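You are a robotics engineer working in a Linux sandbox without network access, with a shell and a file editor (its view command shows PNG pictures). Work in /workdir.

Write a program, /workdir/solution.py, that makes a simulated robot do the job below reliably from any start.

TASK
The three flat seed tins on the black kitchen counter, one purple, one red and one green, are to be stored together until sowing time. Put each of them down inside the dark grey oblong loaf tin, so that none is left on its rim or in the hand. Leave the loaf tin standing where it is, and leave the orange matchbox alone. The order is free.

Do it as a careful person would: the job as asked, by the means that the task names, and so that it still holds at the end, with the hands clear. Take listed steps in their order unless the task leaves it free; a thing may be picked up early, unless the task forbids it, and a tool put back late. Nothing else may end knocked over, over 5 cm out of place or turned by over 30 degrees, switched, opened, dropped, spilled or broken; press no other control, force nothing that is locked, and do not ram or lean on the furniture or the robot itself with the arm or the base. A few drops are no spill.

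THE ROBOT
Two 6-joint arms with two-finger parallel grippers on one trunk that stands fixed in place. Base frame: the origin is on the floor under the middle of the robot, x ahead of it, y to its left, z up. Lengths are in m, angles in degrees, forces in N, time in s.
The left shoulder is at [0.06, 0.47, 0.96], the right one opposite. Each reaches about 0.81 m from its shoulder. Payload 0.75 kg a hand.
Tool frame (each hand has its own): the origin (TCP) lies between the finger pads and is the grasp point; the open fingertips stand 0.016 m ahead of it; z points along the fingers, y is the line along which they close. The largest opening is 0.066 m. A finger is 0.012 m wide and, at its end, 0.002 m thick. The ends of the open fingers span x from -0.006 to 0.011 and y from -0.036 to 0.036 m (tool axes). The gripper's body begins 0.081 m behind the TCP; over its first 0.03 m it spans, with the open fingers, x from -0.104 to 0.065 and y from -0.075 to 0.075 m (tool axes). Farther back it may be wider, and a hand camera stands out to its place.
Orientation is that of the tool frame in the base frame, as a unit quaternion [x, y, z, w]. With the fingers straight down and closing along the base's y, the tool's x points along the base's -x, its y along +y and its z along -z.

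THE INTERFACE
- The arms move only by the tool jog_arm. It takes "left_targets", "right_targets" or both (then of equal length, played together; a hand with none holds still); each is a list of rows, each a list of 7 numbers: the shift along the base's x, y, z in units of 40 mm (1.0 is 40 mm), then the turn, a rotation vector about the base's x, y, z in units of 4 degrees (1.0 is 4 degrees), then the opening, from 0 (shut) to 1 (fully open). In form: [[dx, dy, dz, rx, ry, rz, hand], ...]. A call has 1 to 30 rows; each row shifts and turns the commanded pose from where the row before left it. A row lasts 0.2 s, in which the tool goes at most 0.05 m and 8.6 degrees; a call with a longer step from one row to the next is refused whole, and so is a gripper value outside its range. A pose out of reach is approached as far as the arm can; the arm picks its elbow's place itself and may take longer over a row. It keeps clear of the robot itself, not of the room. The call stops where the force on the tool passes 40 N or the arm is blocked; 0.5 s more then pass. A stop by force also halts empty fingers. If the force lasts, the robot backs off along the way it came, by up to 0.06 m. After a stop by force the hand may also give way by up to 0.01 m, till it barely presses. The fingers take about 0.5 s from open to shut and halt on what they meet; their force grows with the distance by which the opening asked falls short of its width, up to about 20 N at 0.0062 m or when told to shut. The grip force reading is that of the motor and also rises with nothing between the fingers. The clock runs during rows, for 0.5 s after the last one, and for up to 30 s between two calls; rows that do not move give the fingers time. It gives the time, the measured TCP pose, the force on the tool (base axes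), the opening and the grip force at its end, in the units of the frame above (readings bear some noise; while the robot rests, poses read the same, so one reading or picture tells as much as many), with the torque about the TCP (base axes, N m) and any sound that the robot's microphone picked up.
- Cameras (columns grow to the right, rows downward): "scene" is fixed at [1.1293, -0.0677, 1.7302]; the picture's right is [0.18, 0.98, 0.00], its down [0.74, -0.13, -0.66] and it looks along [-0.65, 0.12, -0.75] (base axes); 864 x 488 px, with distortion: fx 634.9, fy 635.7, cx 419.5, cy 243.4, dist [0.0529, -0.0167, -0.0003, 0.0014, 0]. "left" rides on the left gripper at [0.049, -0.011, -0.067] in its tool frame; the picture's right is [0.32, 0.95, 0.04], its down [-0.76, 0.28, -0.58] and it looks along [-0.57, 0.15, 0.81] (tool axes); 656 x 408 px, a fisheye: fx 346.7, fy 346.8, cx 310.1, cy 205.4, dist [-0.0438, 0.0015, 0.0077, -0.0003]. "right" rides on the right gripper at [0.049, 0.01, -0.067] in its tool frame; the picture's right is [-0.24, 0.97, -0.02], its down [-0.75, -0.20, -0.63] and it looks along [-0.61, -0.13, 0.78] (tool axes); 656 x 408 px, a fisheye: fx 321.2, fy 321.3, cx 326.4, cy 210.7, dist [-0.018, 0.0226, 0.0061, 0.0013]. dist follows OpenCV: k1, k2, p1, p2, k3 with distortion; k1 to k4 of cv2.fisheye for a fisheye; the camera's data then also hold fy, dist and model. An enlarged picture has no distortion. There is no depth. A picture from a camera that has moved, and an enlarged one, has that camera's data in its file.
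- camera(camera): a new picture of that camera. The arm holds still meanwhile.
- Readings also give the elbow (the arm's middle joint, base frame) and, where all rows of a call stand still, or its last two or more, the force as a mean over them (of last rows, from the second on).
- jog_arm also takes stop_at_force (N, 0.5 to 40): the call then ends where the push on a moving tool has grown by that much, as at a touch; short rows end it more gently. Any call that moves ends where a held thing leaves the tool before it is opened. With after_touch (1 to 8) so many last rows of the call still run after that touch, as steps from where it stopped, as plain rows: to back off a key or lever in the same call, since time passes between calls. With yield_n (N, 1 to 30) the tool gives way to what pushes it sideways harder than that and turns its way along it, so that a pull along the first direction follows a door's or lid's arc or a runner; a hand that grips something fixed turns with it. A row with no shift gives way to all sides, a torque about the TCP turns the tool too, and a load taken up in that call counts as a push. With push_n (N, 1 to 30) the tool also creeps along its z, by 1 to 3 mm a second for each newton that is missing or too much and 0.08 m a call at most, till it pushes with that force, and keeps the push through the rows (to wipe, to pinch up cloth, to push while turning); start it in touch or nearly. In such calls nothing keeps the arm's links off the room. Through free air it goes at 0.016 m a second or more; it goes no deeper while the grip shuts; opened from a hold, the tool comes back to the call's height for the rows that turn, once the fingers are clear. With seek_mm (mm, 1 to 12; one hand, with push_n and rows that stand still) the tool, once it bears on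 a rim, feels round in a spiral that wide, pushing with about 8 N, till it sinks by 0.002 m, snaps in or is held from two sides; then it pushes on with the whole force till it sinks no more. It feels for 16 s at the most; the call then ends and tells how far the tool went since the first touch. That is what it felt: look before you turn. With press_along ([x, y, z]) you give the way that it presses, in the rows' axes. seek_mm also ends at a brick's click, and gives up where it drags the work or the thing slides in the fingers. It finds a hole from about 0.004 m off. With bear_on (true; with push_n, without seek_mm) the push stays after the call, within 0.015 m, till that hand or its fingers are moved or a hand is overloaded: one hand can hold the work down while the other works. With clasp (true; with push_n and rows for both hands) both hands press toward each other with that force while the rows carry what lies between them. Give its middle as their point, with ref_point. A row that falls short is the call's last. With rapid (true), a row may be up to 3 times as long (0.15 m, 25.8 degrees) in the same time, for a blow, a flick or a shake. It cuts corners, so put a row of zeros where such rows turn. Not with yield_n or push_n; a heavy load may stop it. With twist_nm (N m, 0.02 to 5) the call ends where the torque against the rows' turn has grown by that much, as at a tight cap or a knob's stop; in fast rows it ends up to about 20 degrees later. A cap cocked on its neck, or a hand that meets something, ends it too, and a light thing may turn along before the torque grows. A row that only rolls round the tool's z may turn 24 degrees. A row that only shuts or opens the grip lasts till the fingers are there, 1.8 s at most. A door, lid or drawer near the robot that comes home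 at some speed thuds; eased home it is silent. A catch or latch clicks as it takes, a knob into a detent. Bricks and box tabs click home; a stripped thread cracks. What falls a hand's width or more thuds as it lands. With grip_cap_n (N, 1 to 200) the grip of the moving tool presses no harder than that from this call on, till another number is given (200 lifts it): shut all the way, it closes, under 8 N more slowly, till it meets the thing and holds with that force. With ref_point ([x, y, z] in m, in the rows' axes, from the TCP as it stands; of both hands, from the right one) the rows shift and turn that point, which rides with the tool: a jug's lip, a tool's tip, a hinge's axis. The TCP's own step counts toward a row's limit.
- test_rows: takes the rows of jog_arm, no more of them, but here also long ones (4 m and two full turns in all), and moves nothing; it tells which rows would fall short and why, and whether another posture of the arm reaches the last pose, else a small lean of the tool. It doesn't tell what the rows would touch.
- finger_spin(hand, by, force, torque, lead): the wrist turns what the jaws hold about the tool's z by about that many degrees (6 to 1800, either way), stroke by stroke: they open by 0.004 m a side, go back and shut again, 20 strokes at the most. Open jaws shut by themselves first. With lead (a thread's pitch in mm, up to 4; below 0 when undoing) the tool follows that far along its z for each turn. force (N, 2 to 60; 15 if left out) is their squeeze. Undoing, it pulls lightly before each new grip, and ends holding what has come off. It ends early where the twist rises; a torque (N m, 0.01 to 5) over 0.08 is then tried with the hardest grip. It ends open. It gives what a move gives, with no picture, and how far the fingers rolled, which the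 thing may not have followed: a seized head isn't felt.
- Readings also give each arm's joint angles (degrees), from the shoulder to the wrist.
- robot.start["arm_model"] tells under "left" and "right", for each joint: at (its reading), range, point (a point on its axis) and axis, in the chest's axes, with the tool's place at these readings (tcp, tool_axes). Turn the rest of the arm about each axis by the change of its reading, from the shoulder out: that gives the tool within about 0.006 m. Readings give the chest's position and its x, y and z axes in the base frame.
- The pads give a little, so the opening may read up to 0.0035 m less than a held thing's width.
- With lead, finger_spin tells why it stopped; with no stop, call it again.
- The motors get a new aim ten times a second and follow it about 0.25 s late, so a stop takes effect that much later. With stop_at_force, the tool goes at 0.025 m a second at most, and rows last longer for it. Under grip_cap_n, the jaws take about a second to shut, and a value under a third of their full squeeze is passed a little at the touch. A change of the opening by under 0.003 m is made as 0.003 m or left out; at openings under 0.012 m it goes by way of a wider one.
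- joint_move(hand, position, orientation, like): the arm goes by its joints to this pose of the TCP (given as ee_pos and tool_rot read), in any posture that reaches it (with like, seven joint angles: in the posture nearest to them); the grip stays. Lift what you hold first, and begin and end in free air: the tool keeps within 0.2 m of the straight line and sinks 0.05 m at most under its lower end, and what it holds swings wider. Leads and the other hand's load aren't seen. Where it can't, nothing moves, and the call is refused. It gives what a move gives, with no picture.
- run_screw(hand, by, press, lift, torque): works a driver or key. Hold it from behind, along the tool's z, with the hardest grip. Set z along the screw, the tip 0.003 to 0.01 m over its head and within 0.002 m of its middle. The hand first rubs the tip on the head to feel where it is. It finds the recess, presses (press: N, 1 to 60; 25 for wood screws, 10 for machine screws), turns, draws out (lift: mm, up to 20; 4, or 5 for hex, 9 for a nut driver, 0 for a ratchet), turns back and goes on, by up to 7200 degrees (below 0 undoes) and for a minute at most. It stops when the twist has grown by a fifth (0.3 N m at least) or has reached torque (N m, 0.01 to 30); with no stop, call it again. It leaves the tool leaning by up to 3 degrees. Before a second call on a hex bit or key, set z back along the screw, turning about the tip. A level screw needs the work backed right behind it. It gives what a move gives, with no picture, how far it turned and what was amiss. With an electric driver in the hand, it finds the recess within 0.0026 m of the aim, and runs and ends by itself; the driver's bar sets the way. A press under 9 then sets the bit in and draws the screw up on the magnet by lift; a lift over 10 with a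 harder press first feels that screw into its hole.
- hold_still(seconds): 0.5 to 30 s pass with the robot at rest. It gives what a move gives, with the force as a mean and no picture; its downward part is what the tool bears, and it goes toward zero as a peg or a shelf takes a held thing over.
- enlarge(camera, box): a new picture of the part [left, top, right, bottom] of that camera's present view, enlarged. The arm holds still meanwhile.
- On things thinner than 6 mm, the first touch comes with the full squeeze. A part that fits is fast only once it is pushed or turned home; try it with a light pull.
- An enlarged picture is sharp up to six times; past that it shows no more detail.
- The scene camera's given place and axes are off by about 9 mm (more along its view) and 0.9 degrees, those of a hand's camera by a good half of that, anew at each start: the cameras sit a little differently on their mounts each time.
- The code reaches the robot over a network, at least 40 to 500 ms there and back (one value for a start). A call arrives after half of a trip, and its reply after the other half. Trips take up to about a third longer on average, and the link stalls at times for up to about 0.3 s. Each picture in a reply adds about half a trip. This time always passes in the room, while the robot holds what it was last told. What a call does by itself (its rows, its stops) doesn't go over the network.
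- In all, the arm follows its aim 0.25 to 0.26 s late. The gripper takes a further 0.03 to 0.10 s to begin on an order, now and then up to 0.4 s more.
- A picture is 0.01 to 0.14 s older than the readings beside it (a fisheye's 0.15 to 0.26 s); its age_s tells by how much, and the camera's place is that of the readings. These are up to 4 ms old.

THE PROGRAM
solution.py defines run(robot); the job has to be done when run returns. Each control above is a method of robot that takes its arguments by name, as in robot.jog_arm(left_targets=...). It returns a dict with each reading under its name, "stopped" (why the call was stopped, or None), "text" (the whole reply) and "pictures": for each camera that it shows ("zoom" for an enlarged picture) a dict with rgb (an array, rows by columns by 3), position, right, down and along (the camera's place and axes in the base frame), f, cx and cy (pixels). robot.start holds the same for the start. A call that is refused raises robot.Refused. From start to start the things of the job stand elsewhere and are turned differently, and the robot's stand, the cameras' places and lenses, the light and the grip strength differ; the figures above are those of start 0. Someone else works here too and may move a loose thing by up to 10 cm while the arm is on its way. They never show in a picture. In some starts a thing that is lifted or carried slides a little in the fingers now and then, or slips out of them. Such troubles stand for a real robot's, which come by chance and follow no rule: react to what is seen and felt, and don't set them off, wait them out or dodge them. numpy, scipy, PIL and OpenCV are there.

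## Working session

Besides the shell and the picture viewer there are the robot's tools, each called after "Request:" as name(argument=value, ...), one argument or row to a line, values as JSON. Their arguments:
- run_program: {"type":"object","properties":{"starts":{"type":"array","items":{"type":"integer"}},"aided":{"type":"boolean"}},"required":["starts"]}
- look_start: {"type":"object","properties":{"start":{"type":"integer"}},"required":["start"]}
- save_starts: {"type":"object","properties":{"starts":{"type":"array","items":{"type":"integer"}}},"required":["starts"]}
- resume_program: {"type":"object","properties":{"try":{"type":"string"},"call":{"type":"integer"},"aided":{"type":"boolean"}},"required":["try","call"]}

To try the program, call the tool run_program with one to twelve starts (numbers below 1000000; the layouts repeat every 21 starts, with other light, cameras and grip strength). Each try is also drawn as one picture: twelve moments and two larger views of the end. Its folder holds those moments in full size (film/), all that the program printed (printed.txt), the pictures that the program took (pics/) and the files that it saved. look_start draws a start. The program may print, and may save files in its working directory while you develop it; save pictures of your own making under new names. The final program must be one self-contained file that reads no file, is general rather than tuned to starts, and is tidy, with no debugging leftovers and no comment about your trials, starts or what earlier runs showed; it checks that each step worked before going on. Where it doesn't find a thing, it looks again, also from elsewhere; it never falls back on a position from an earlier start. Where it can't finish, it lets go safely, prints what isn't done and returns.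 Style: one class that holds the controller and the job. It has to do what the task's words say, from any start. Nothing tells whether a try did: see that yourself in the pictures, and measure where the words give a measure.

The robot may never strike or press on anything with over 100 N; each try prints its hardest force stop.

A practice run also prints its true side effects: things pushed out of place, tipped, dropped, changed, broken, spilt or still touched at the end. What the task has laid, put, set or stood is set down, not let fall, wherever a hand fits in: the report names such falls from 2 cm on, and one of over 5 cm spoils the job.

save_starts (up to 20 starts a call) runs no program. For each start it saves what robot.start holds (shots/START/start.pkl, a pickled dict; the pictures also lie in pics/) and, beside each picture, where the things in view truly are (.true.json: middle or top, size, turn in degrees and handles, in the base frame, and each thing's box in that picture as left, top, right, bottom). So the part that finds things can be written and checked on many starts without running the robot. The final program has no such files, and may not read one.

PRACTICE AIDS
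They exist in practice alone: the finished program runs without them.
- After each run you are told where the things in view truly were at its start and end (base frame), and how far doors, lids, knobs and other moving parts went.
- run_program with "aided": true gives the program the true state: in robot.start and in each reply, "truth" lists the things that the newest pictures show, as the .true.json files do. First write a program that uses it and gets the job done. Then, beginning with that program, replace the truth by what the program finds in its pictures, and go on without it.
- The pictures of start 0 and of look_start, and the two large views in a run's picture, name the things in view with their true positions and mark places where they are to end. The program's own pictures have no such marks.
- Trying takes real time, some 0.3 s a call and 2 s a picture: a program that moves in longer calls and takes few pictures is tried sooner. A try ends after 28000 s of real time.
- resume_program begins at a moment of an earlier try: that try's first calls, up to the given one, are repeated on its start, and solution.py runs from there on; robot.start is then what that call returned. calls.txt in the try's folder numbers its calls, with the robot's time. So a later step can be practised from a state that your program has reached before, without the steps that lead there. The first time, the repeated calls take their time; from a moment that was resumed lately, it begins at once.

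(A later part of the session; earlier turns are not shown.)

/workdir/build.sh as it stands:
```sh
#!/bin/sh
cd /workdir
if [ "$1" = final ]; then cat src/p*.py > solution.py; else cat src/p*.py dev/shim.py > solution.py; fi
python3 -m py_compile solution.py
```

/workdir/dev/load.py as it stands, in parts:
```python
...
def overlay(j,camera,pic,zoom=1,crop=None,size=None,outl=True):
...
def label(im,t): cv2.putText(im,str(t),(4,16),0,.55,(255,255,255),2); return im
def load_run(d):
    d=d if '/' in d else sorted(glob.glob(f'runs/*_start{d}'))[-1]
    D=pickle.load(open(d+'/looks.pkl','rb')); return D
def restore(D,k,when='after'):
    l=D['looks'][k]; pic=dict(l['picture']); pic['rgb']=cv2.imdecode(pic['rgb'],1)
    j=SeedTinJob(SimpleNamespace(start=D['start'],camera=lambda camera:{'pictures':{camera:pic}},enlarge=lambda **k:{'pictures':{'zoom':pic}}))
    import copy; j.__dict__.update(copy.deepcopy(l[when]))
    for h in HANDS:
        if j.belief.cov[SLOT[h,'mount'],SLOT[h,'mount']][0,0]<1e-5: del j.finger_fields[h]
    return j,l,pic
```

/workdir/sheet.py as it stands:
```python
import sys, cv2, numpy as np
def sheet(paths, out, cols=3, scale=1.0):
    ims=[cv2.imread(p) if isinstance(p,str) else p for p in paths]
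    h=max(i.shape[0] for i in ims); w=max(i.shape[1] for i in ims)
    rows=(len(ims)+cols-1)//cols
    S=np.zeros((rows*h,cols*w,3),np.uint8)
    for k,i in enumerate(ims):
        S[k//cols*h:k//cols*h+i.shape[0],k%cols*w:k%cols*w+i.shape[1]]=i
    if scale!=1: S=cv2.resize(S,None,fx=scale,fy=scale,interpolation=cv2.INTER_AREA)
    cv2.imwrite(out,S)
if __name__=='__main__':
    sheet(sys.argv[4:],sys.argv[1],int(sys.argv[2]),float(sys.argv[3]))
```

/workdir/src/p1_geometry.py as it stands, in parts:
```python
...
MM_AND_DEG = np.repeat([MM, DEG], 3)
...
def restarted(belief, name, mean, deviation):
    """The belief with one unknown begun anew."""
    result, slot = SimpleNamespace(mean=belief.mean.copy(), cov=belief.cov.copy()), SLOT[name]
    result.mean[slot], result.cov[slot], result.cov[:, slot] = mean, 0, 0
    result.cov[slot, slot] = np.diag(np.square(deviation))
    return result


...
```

Request:
run_program(
  starts=[72,90,91,92,93,94,95,96,97,98,99],
  aided=true,
)

```text
start 72: the program ran to its end; ended at 175 s after 106 calls; force stops 0; side effects: none; picture: runs/028_start72/film.png
truly, at the start (base frame, m): seed tin middle [0.474, -0.179, 0.922], turned -175.0 degrees; loaf tin top [0.624, -0.021, 0.917], turned 175.0 degrees; seed tin middle [0.58, -0.18, 0.922], turned 17.0 degrees; seed tin middle [0.57, 0.129, 0.922], turned -51.0 degrees; loaf tin middle [0.624, -0.021, 0.947], turned 175.0 degrees
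truly, at the end (base frame, m): seed tin middle [0.605, -0.017, 0.926], turned 162.0 degrees; loaf tin top [0.625, -0.02, 0.917], turned 173.0 degrees; seed tin middle [0.6, -0.016, 0.944], turned -20.0 degrees; seed tin middle [0.579, -0.014, 0.961], turned -120.0 degrees
truly, parts that move: peninsula second drawer slides from 0 (shut) to 410 (open) mm: 0 at the start, 0 to 0 on the way, 0 at the end
Done: all three seed tins lie inside the loaf tin.
P ok R ok G ok | calls 106 looks 37 clock 174.8 cpu 26

start 90: the program ran to its end; ended at 328 s after 156 calls; force stops 0; side effects: none; picture: runs/028_start90/film.png
truly, at the start (base frame, m): seed tin middle [0.449, -0.133, 0.926], turned -89.0 degrees; loaf tin top [0.58, -0.017, 0.92], turned 176.0 degrees; seed tin middle [0.575, -0.156, 0.926], turned -149.0 degrees; seed tin middle [0.522, 0.106, 0.926], turned -101.0 degrees; loaf tin middle [0.58, -0.017, 0.949], turned 176.0 degrees
truly, at the end (base frame, m): seed tin middle [0.637, -0.021, 0.929], turned -20.0 degrees; loaf tin top [0.579, -0.017, 0.92], turned 176.0 degrees; seed tin middle [0.572, -0.018, 0.929], turned -16.0 degrees; seed tin middle [0.551, -0.013, 0.948], turned -165.0 degrees
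truly, parts that move: peninsula second drawer slides from 0 (shut) to 410 (open) mm: 0 at the start, 0 to 0 on the way, 0 at the end
Done: all three seed tins lie inside the loaf tin.
P ok R slide R ok G NOPICK G slide G ok | calls 156 looks 48 clock 328.0 cpu 63

start 91: the program ran to its end; ended at 170 s after 108 calls; force stops 0; side effects: none; picture: runs/028_start91/film.png
truly, at the start (base frame, m): seed tin middle [0.311, -0.259, 0.928], turned 43.0 degrees; loaf tin top [0.487, -0.096, 0.923], turned -171.0 degrees; seed tin middle [0.54, -0.281, 0.928], turned 142.0 degrees; seed tin middle [0.435, 0.127, 0.928], turned -135.0 degrees; loaf tin middle [0.487, -0.096, 0.955], turned -171.0 degrees
truly, at the end (base frame, m): seed tin middle [0.539, -0.089, 0.932], turned -178.0 degrees; loaf tin top [0.487, -0.096, 0.923], turned -171.0 degrees; seed tin middle [0.436, -0.106, 0.932], turned -172.0 degrees; seed tin middle [0.447, -0.106, 0.949], turned -152.0 degrees
truly, parts that move: peninsula second drawer slides from 0 (shut) to 410 (open) mm: 68.7 at the start, 68.7 to 68.7 on the way, 68.7 at the end
Done: all three seed tins lie inside the loaf tin.
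P ok R ok G ok | calls 108 looks 38 clock 170.2 cpu 26

start 92: the program ran to its end; ended at 187 s after 105 calls; force stops 0; side effects: none; picture: runs/028_start92/film.png
truly, at the start (base frame, m): seed tin middle [0.385, -0.337, 0.928], turned 6.0 degrees; loaf tin top [0.528, -0.149, 0.923], turned -180.0 degrees; seed tin middle [0.604, -0.293, 0.928], turned 146.0 degrees; seed tin middle [0.549, -0.007, 0.928], turned 105.0 degrees; loaf tin middle [0.528, -0.149, 0.952], turned -180.0 degrees; mug middle [0.625, 0.604, 0.963], turned 130.0 degrees
truly, at the end (base frame, m): seed tin middle [0.577, -0.144, 0.932], turned -5.0 degrees; loaf tin top [0.528, -0.149, 0.923], turned -180.0 degrees; seed tin middle [0.466, -0.152, 0.932], turned -174.0 degrees; seed tin middle [0.467, -0.141, 0.951], turned -175.0 degrees
Done: all three seed tins lie inside the loaf tin.
P ok R ok G ok | calls 105 looks 37 clock 186.9 cpu 38

start 93: the program ran to its end; ended at 196 s after 112 calls; force stops 1, the hardest at 40 N; side effects: none; picture: runs/028_start93/film.png
truly, at the start (base frame, m): seed tin middle [0.474, -0.179, 0.922], turned -175.0 degrees; loaf tin top [0.624, -0.021, 0.917], turned 175.0 degrees; seed tin middle [0.58, -0.18, 0.922], turned 17.0 degrees; seed tin middle [0.57, 0.129, 0.922], turned -51.0 degrees; loaf tin middle [0.624, -0.021, 0.947], turned 175.0 degrees
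truly, at the end (base frame, m): seed tin middle [0.604, -0.018, 0.926], turned 170.0 degrees; loaf tin top [0.625, -0.02, 0.917], turned 173.0 degrees; seed tin middle [0.602, -0.02, 0.944], turned -19.0 degrees; seed tin middle [0.58, -0.021, 0.961], turned -123.0 degrees
truly, parts that move: peninsula second drawer slides from 0 (shut) to 410 (open) mm: 0 at the start, 0 to 0 on the way, 0 at the end
Done: all three seed tins lie inside the loaf tin.
P ok R stop(force) ok G ok | calls 112 looks 37 clock 195.2 cpu 26

start 94: the program ran to its end; ended at 194 s after 104 calls; force stops 0; side effects: none; picture: runs/028_start94/film.png
truly, at the start (base frame, m): seed tin middle [0.396, -0.142, 0.927], turned 156.0 degrees; loaf tin top [0.541, 0.007, 0.921], turned 176.0 degrees; seed tin middle [0.576, -0.151, 0.927], turned -179.0 degrees; seed tin middle [0.484, 0.151, 0.927], turned 16.0 degrees; loaf tin middle [0.541, 0.007, 0.951], turned 176.0 degrees
truly, at the end (base frame, m): seed tin middle [0.487, 0.017, 0.931], turned 176.0 degrees; loaf tin top [0.541, 0.007, 0.921], turned 176.0 degrees; seed tin middle [0.488, 0.022, 0.949], turned 174.0 degrees; seed tin middle [0.604, 0.002, 0.931], turned 11.0 degrees
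Done: all three seed tins lie inside the loaf tin.
G ok P ok R ok | calls 104 looks 37 clock 193.1 cpu 25

start 95: the program ran to its end; ended at 264 s after 127 calls; force stops 9, the hardest at 40 N; side effects: none; picture: runs/028_start95/film.png
truly, at the start (base frame, m): seed tin middle [0.538, -0.188, 0.928], turned -74.0 degrees; loaf tin top [0.557, 0.083, 0.922], turned -170.0 degrees; seed tin middle [0.567, -0.069, 0.928], turned 177.0 degrees; seed tin middle [0.521, 0.197, 0.928], turned -92.0 degrees; loaf tin middle [0.557, 0.083, 0.951], turned -170.0 degrees
truly, at the end (base frame, m): seed tin middle [0.501, 0.08, 0.949], turned -53.0 degrees; loaf tin top [0.556, 0.082, 0.922], turned -169.0 degrees; seed tin middle [0.495, 0.069, 0.967], turned 142.0 degrees; seed tin middle [0.504, 0.065, 0.931], turned -166.0 degrees
Done: all three seed tins lie inside the loaf tin.
G ok P ok stop(force) stop(force) stop(force) stop(force) stop(force) stop(force) stop(force) stop(force) R ok stop(force) | calls 127 looks 37 clock 263.6 cpu 40

start 96: the program ran to its end; ended at 289 s after 125 calls; force stops 0; side effects: none; picture: runs/028_start96/film.png
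truly, at the start (base frame, m): seed tin middle [0.396, -0.284, 0.918], turned -172.0 degrees; loaf tin top [0.515, -0.041, 0.913], turned -180.0 degrees; seed tin middle [0.558, -0.157, 0.918], turned -103.0 degrees; seed tin middle [0.493, 0.082, 0.918], turned 159.0 degrees; loaf tin middle [0.515, -0.041, 0.945], turned -180.0 degrees; mug middle [0.566, 0.654, 0.953], turned 141.0 degrees
truly, at the end (base frame, m): seed tin middle [0.564, -0.034, 0.922], turned 174.0 degrees; loaf tin top [0.511, -0.04, 0.913], turned -180.0 degrees; seed tin middle [0.454, -0.033, 0.922], turned 0.0 degrees; seed tin middle [0.452, -0.039, 0.94], turned -180.0 degrees
truly, parts that move: peninsula second drawer slides from 0 (shut) to 410 (open) mm: 43.2 at the start, 43.2 to 43.2 on the way, 43.2 at the end
Done: all three seed tins lie inside the loaf tin.
SEARCH red P ok R slide R ok G ok | calls 125 looks 43 clock 288.3 cpu 44

start 97: the program ran to its end; ended at 206 s after 109 calls; force stops 0; side effects: none; picture: runs/028_start97/film.png
truly, at the start (base frame, m): seed tin middle [0.444, -0.214, 0.915], turned 115.0 degrees; loaf tin top [0.54, 0.061, 0.91], turned -178.0 degrees; seed tin middle [0.549, -0.069, 0.915], turned -44.0 degrees; seed tin middle [0.506, 0.205, 0.915], turned -11.0 degrees; loaf tin middle [0.54, 0.061, 0.943], turned -178.0 degrees
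truly, at the end (base frame, m): seed tin middle [0.495, 0.067, 0.936], turned 175.0 degrees; loaf tin top [0.538, 0.06, 0.91], turned -179.0 degrees; seed tin middle [0.48, 0.055, 0.953], turned -40.0 degrees; seed tin middle [0.479, 0.065, 0.919], turned 2.0 degrees
truly, parts that move: peninsula top drawer slides from 0 (shut) to 410 (open) mm: 71.7 at the start, 71.7 to 71.7 on the way, 71.7 at the end
Done: all three seed tins lie inside the loaf tin.
G ok P ok R ok | calls 109 looks 37 clock 206.2 cpu 40

start 98: the program ran to its end; ended at 229 s after 117 calls; force stops 0; side effects: none; picture: runs/028_start98/film.png
truly, at the start (base frame, m): seed tin middle [0.435, -0.164, 0.921], turned -85.0 degrees; loaf tin top [0.5, 0.022, 0.916], turned 5.0 degrees; seed tin middle [0.599, -0.105, 0.921], turned 89.0 degrees; seed tin middle [0.474, 0.198, 0.921], turned 55.0 degrees; loaf tin middle [0.5, 0.022, 0.948], turned 5.0 degrees
truly, at the end (base frame, m): seed tin middle [0.457, 0.019, 0.925], turned -1.0 degrees; loaf tin top [0.5, 0.022, 0.916], turned 5.0 degrees; seed tin middle [0.453, 0.024, 0.944], turned 176.0 degrees; seed tin middle [0.553, 0.027, 0.925], turned -171.0 degrees
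Done: all three seed tins lie inside the loaf tin.
G ok P ok R ok | calls 117 looks 39 clock 228.9 cpu 26

start 99: the program ran to its end; ended at 274 s after 124 calls; force stops 0; side effects: none; picture: runs/028_start99/film.png
truly, at the start (base frame, m): seed tin middle [0.498, 0.123, 0.929], turned 180.0 degrees; loaf tin top [0.571, 0.375, 0.923], turned -3.0 degrees; seed tin middle [0.661, 0.234, 0.929], turned -107.0 degrees; seed tin middle [0.574, 0.502, 0.929], turned 43.0 degrees; loaf tin middle [0.571, 0.375, 0.956], turned -3.0 degrees
truly, at the end (base frame, m): seed tin middle [0.63, 0.373, 0.933], turned -170.0 degrees; loaf tin top [0.57, 0.375, 0.923], turned -3.0 degrees; seed tin middle [0.512, 0.381, 0.933], turned -6.0 degrees; seed tin middle [0.5, 0.378, 0.953], turned -93.0 degrees; loaf tin middle [0.57, 0.375, 0.956], turned -3.0 degrees
The red tin slipped from the fingers.
Done: all three seed tins lie inside the loaf tin.
P ok R stop(stopped in row 10 (left hand): the held thing left the tool; the commanded pose is now the) NOPICK R ok G ok | calls 124 looks 42 clock 273.3 cpu 30
```

```bash
cd /workdir && awk '/STORE green/{c++} c>=1 && c<=2' runs/028_start90/log.txt | head -34 | cut -c1-190; head -12 runs/028_start96/log.txt | cut -c1-200; cat > /tmp/t.py <<'E'
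exec(open('dev/load.py').read())
D=load_run('88'); j,l,pic=restore(D,42,'after'); j.holder['red']='counter'; j.belief=restarted(j.belief,'red',np.array([518.8,20.6,17.5,-4,0,-24])*MM_AND_DEG,np.ones(6)*.01)
ims=[overlay(j,'left',pic,2,(370,175),(656,408))]
D=load_run('96'); j,l,pic=restore(D,0); ims.append(overlay(j,'scene',pic,3,'loaf',(656,408)))
D=load_run('90')
for k in (28,29,30,31):
    j,l,pic=restore(D,k); ims.append(label(overlay(j,l['camera'],pic,*((2,'loaf',(656,408)) if l['camera']=='scene' else ())),k))
sheet(ims,'pics/a.png',3,.9)
E
python3 /tmp/t.py
```

```text
STORE green
   move #89 r z 221 e_tool 0.2 -0.3 0.3 dz -0.3 q [  0 -29  98  -1 112   1] F 2.7 2.0 -7.8 gap 66.0 
   move #91 l z 116 e_tool -4.0 0.8 0.4 dz -2.1 q [-30  41  45 -21  73 -94] F -22.2 12.1 -8.0 gap 66.0 
  mount left 2.0 2.5 4.7 True
 look 28 #93 left  ['green', 'loaf'] g/75/72/1 g/74/66/1 L/37/9/0 L/37/6/0 t0.5
      err loaf 3.2 3.8 3.2 -0.2 size -1.5 -0.7 -0.2 | g 0.2 0.0 -0.4 tilt 0 0 | tin 56.9 77.7 19.1
  grip left -0.7 40.0 -1.6 10.5 -8.8 cost 17 onward [2. 1. 4. 9. 4. 1. 2.]
  grip right -1.0 40.0 2.6 -6.3 -12.0 cost 2402 onward [0. 0. 3. 7. 2. 0. 1.]
   move #95 l z 116 e_tool -2.3 -0.3 3.6 dz -4.3 q [-46  22  80  21  44 149] F 13.6 -12.9 1.9 gap 66.0 
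   move #98 l z 75 e_tool -1.3 -0.6 3.2 dz -3.3 q [-46  24  86  24  37 144] F 3.6 -2.5 6.6 gap 66.0 
 look 29 #99 left  ['green'] g/61/60/0 g/60/59/0 L/0/0/0 L/0/0/0 t0.1
      err loaf 3.2 3.6 3.5 -0.3 size -1.5 -0.7 -0.3 | g 0.2 0.1 -0.5 tilt 0 0 | tin 56.9 77.6 19.1
   move #100 l z 38 e_tool 1.4 -0.2 -1.1 dz 1.7 q [-44  31  82  26  32 142] F -12.1 11.7 -0.4 gap 66.0 
 look 30 #101 left  ['green'] g/70/68/2 g/68/66/2 L/0/0/0 L/0/0/0 t0.1
      err loaf 4.0 3.4 3.1 -0.2 size -1.5 -0.7 -0.3 | g 0.2 -0.0 -0.5 tilt 0 0 | tin 56.9 77.6 19.1
   move #102 l z 15 e_tool 4.5 0.7 -2.9 dz 5.2 q [-43  35  78  25  30 142] F -6.7 6.2 1.8 gap 66.0 
 look 31 #103 left  ['green'] g/58/0/3 g/45/0/2 FLAT/g/58/31/14 L/0/0/0 L/0/0/0 t0.2
      err loaf 3.4 3.3 2.3 -0.3 size -1.0 -0.5 -0.1 | g 0.3 1.8 -0.5 tilt 0 0 | tin 57.1 77.8 19.1
pick False
   move #104 l z 116 e_tool -0.4 -0.6 2.2 dz -2.0 q [-43  31  66  18  47 152] F -1.4 1.6 -9.1 gap 66.0 
 look 32 #105 scene  ['green', 'loaf', 'purple', 'red'] L/92/40/0 L/92/37/0 L/92/33/0 p/46/34/0 p/46/37/0 p/46/26/0 p/46/27/0 r/70/48/0 r/75/53/1 r/70/36/0 r/75/43/0 g/69/65/1 g/70/68/1 t0.6
      err loaf 3.1 3.1 2.4 -0.3 size -1.0 -0.5 -0.1 | p -0.4 0.5 0.5 tilt 0 1 | g 0.0 1.2 -0.5 tilt 0 0 | r -0.8 0.7 1.2 tilt 0 2 | tin 57.0 77.8 19.1
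STORE green
   move #106 l z 116 e_tool -1.0 -0.2 1.3 dz -1.7 q [-44  42  45  16  66 137] F -17.4 18.1 -8.5 gap 66.0 
 look 33 #108 left  ['green', 'loaf', 'purple', 'red'] g/73/72/0 g/76/51/0 r/35/33/2 r/34/32/2 r/35/24/0 r/34/24/0 p/41/27/0 p/44/21/0 p/41/26/1 p/44/21/1 L/48/17/0 L/48/14/0 t0.3
      err loaf 2.9 2.0 2.8 -0.4 size -1.0 -0.5 -0.2 | p -0.3 0.5 0.4 tilt 0 0 | g 0.1 0.9 -0.5 tilt 0 0 | r -0.7 0.7 0.9 tilt 0 2 | tin 57.0 77.8 19.1
  grip left 0.2 -33.7 5.6 5.2 4.9 cost 34 onward [ 3.  2.  6. 10.  4.  1.  2.]
  grip right -0.5 40.0 0.0 -14.3 -12.0 cost 3483 onward [1. 0. 3. 7. 2. 0. 1.]
  push left left 3.0 -0.2 -2.5 51.9 -19.2 -32.4 10.4 -0.1 28.0 cost 19 expect -48.0 16.4 -5.9
  push right right 1.0 0.6 36.0 15.0 -28.2 -50.6 -34.1 -0.9 16.0 cost 353 expect 12.3 -0.2 -1.8
  push left right 3.0 0.6 12.7 140.0 -169.5 13.9 -17.4 -0.4 34.3 cost 33 expect -123.4 -31.4 35.5
slide
   move #110 l z 116 e_tool 0.4 -1.9 -0.4 dz 0.4 q [-37  45  41   0  61 -13] F -21.2 15.8 -8.2 gap 66.0 
   move #113 l z 68 e_tool 1.8 1.5 0.5 dz -1.6 q [-36  45  50  -1  52 -13] F 4.5 -4.1 6.7 gap 66.0 
   move #1 l z 230 e_tool 2.3 -1.3 -5.0 dz 5.0 q [  0 -29  97   0 111   0] F 6.8 1.1 7.6 gap 66.0 
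   move #3 r z 230 e_tool 1.2 -1.0 -8.6 dz 8.6 q [ -1 -28  95   1 112  -1] F 8.2 1.9 9.1 gap 66.0 
 look 0 #5 scene  ['green', 'loaf', 'purple'] L/92/4/1 FLAT/p/66/53/0 FLAT/r/80/0/0 FLAT/g/50/42/0 t2.5
SEARCH red
 look 1 #6 scene  ['green', 'loaf', 'purple'] L/92/13/0 L/92/8/0 L/92/5/0 g/50/50/0 g/49/49/0 p/67/65/0 p/64/62/0 FLAT/r/74/0/0 t0.8
   move #7 r z 120 e_tool 0.7 -0.4 0.9 dz -0.6 q [ 24  41  45  18  70 108] F -23.2 -11.0 -9.7 gap 66.0 
  mount right -0.9 3.5 8.2 True
 look 2 #9 right  ['red'] L/0/0/0 L/0/0/0 FLAT/r/67/57/0 t0.4
      err loaf 6.8 5.8 4.8 -0.5 size -1.1 -0.5 -1.8 | r -7.5 -9.2 -0.0 tilt 0 0 | tin 55.4 75.3 18.0
 look 3 #10 scene  ['green', 'loaf', 'purple', 'red'] L/92/13/0 L/92/9/0 L/92/5/0 g/50/50/0 g/49/49/0 r/89/0/1 r/21/20/0 FLAT/r/89/0/0 p/66/66/0 p/64/64/0 t0.7
      err loaf 3.4 2.8 5.2 -0.5 size -1.2 -0.4 -1.7 | p 0.1 4.1 -0.0 tilt 0 0 | g 1.3 -1.3 -0.0 tilt 0 0 | r -0.0 -1.0 -0.0 tilt 0 0 | tin 55.5 75.4 18.0
STORE purple
```

View /workdir/pics/a.png

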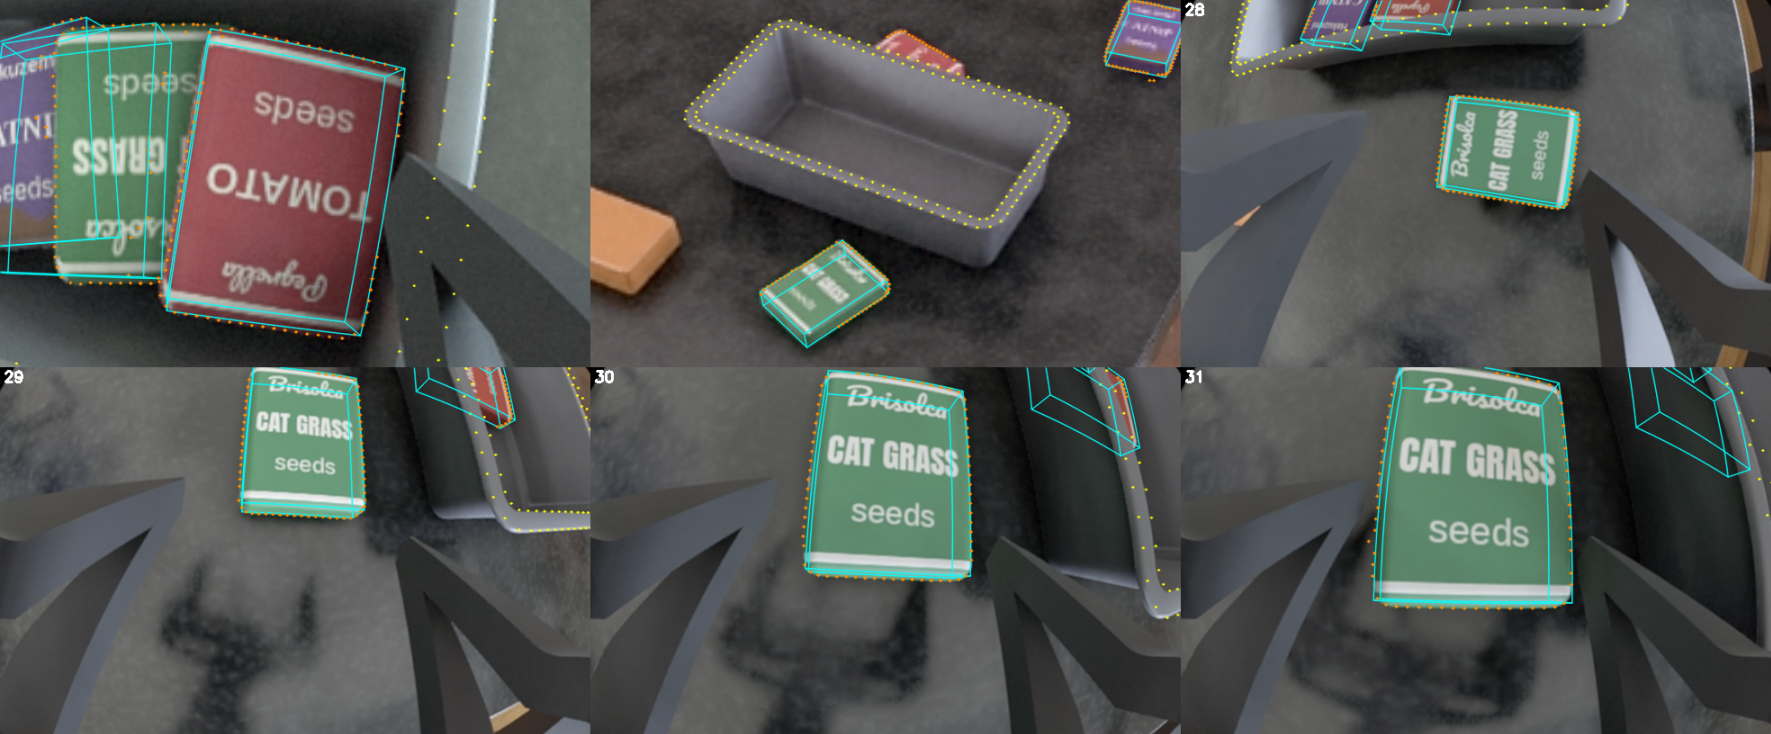

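```bash
cd /workdir && cp -r src src_bak_028 && ./build.sh final && wc -l solution.py && awk 'length>110{print FILENAME":"FNR": "$0}' src/p*.py | sed 's/^src.//' ; python3 - <<'E'
import re,ast
s=open('/workdir/solution.py').read(); t=ast.parse(s); names=set()
for n in ast.walk(t):
    if isinstance(n,ast.FunctionDef): names.add(n.name)
    if isinstance(n,ast.Name) and isinstance(n.ctx,ast.Store): names.add(n.id)
    if isinstance(n,ast.Attribute) and isinstance(n.ctx,ast.Store): names.add(n.attr)
print([n for n in names if len(re.findall(r'\b'+n+r'\b',s))<2])
E
```

```text
1437 solution.py
p2_vision.py:120:             hulls.append(hull_of(np.argwhere(pieces == votes.argmax())[:, ::-1] + [part[1].start, part[0].start]))
p2_vision.py:135:     lines = np.stack([(pixels + k * along)[:, None] + steps[:, None] * outward[:, None] for k in range(-2, 3)])
p2_vision.py:140:     behind = sample(tint, pixels[:, None] - np.linspace(0, 3 * spacing, 12)[:, None] * outward[:, None]).max(1)
p3_belief.py:166:         normals = unit(pixels(np.zeros(6), points + 1e-4 * directions) - pixels(np.zeros(6)))[:, ::-1] * [1, -1]
p3_belief.py:168:         error, _ = search(lambda rows: -edge_strength(blurred, pixels(rows), normals).mean(1), -bound, bound, 12000)
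p3_belief.py:198:         slopes = ((rim(belief.mean + 1e-4 * root.T) - points) * sideways).sum(-1)[:, shown] / facing[shown] / 1e-4
p3_belief.py:221:         """Measures the loaf tin; the scene camera also looks for it farther off. Tells whether it was seen."""
p3_belief.py:228:             for place in find_rims(view, self.eye(view), self.rim_level(), self.size("loaf"), last[:2], reach):
p3_belief.py:258:             return [self.outline(view, name, hull, origin(self.pose(name))) for hull in view.colours[name][1][:2]]
p3_belief.py:267:             inv(self.pose(name, state, holder)) @ self.eye(view, state), rays, self.size("tin", state)) / noise)
p3_belief.py:278:         outlines = [rays for rays in outlines + [self.outline(view, name, expected, origin(pose))] if len(rays) >= 20]
p3_belief.py:284:         return best_of(self.fit_tin(view, name, rays, loosened(self.belief, name, guess["drift"]), holder, 0.63,
p3_belief.py:330:             self.matchbox = max(boxes, key=lambda box: np.ptp(sample(view.rgb, box.hull.mean(0)[None]))).ground
p3_belief.py:337:         nearest_first = sorted(self.holder, key=lambda name: norm(origin(self.pose(name)) - origin(self.eye(view))))
p4_motion.py:55:             start, goal = origin(self.tool_at(hand, path[-1])), self.joints_for(hand, self.reachable(hand, pose))
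p4_motion.py:106:         return pose[2, 3] > self.travel_height(hand) - 8 * MM or self.move(hand, self.raised(hand, pose), 0.012)
p4_motion.py:117:             if hand not in self.parked and self.travel(hand, shift(SHOULDER[hand] + PARKED) @ turn("y", np.pi)):
p5_plan.py:14:                 heights[near] = np.maximum(heights[near], box_top(self.pose(name), self.size("tin"), ground[near]))
p5_plan.py:23:                 maps[margin] = cv2.dilate(maps[0], cv2.getStructuringElement(cv2.MORPH_ELLIPSE, (2 * margin + 1,) * 2))
p5_plan.py:94:             return (self.strain(hand, tool) + 0.5 * fall + 0.2 * np.maximum(fall - 11, 0) ** 2 + 4 * pile + 5 * pile ** 2
p5_plan.py:109:         """Tool axes at a tin's middle: closing across its width (its thickness if it is on edge), pointing down."""
p5_plan.py:110:         closing = np.where(abs(tin[..., 2, :1]) < 0.7, tin[..., :3, 0], tin[..., :3, 2]) * np.sign(side)[..., None]
p5_plan.py:127:         return tool, (self.strain(hand, tool) + np.interp(pitch, PITCHES, onward[hand]) + 0.5 * high + 0.6 * high ** 2
p5_plan.py:147:         slipping off; rows: which side, place along it, the push's slant and length, the tool's three turns."""
p5_plan.py:151:         axes = inv(make_pose(tin[:3, :3], 0) @ face) @ turn("z", yaw) @ turn("y", np.pi + pitch) @ turn("x", roll)
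p5_plan.py:152:         tip, root = (transform(axes, finger_corners(PUSHING_GAP)[:, k, [0, 3]].reshape(-1, 3)) for k in (0, 1))
p5_plan.py:164:             shove = (advance * (abs(finger[:, 1]) < half - TIN_EDGE))[:, None] * heading * [1, SIDEWAYS_DRAG, 0]
p5_plan.py:178:         ground = np.concatenate([*transform(to_loaf @ [tin, *self.firm_ground], outline), rim_line(self.size("loaf"))])
p5_plan.py:189:             return (10 + 30 * np.log1p((0.3 * nearly + 0.7 * fully) / 30) + self.strain(hand, tools[::5]).sum(0)
p5_plan.py:194:         low, high = [-0.9, -0.65, 0.015, -np.pi, -0.9, -0.6, -1, -0.6], [0.9, 0.65, 0.15, np.pi, 0.9, 0.6, 1, 0.6]
p5_plan.py:201:         """The best thing to do with a tin: to carry it with either hand, or to push it to a better place first."""
p6_job.py:4:         """Whether the TCP is within so many mm of a pose: level across the jaws, along them, and in height."""
p6_job.py:6:         return np.all(abs(np.array([np.cross(closing, UP), closing, UP]) @ error) < np.multiply(tolerance, MM))
p6_job.py:9:         """Moves to a pose and makes up for what the soft joints fall short. Tells whether nothing stopped it."""
p6_job.py:53:             clear = self.overlap(height, tool, self.gripper(hand, self.opening[hand]), 3) if rise > 0.04 else 0
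p6_job.py:62:                 if not self.settle(hand, goal(rise), 0.75 * np.array(tolerance), 0.005 + 0.15 * rise, 3 if rise else 1):
p6_job.py:124:         self.hand_over(name, "loaf", shift(place) @ turn("z", np.arctan2(tin[1, 0], tin[0, 0])), 7 * MM, 10 * DEG)
p6_job.py:133:             if all(self.settle(hand, self.raised(hand, start, rise), (3, 3, 2.5), 0.005) for rise in (0.02, 0)):
['__init__']
```

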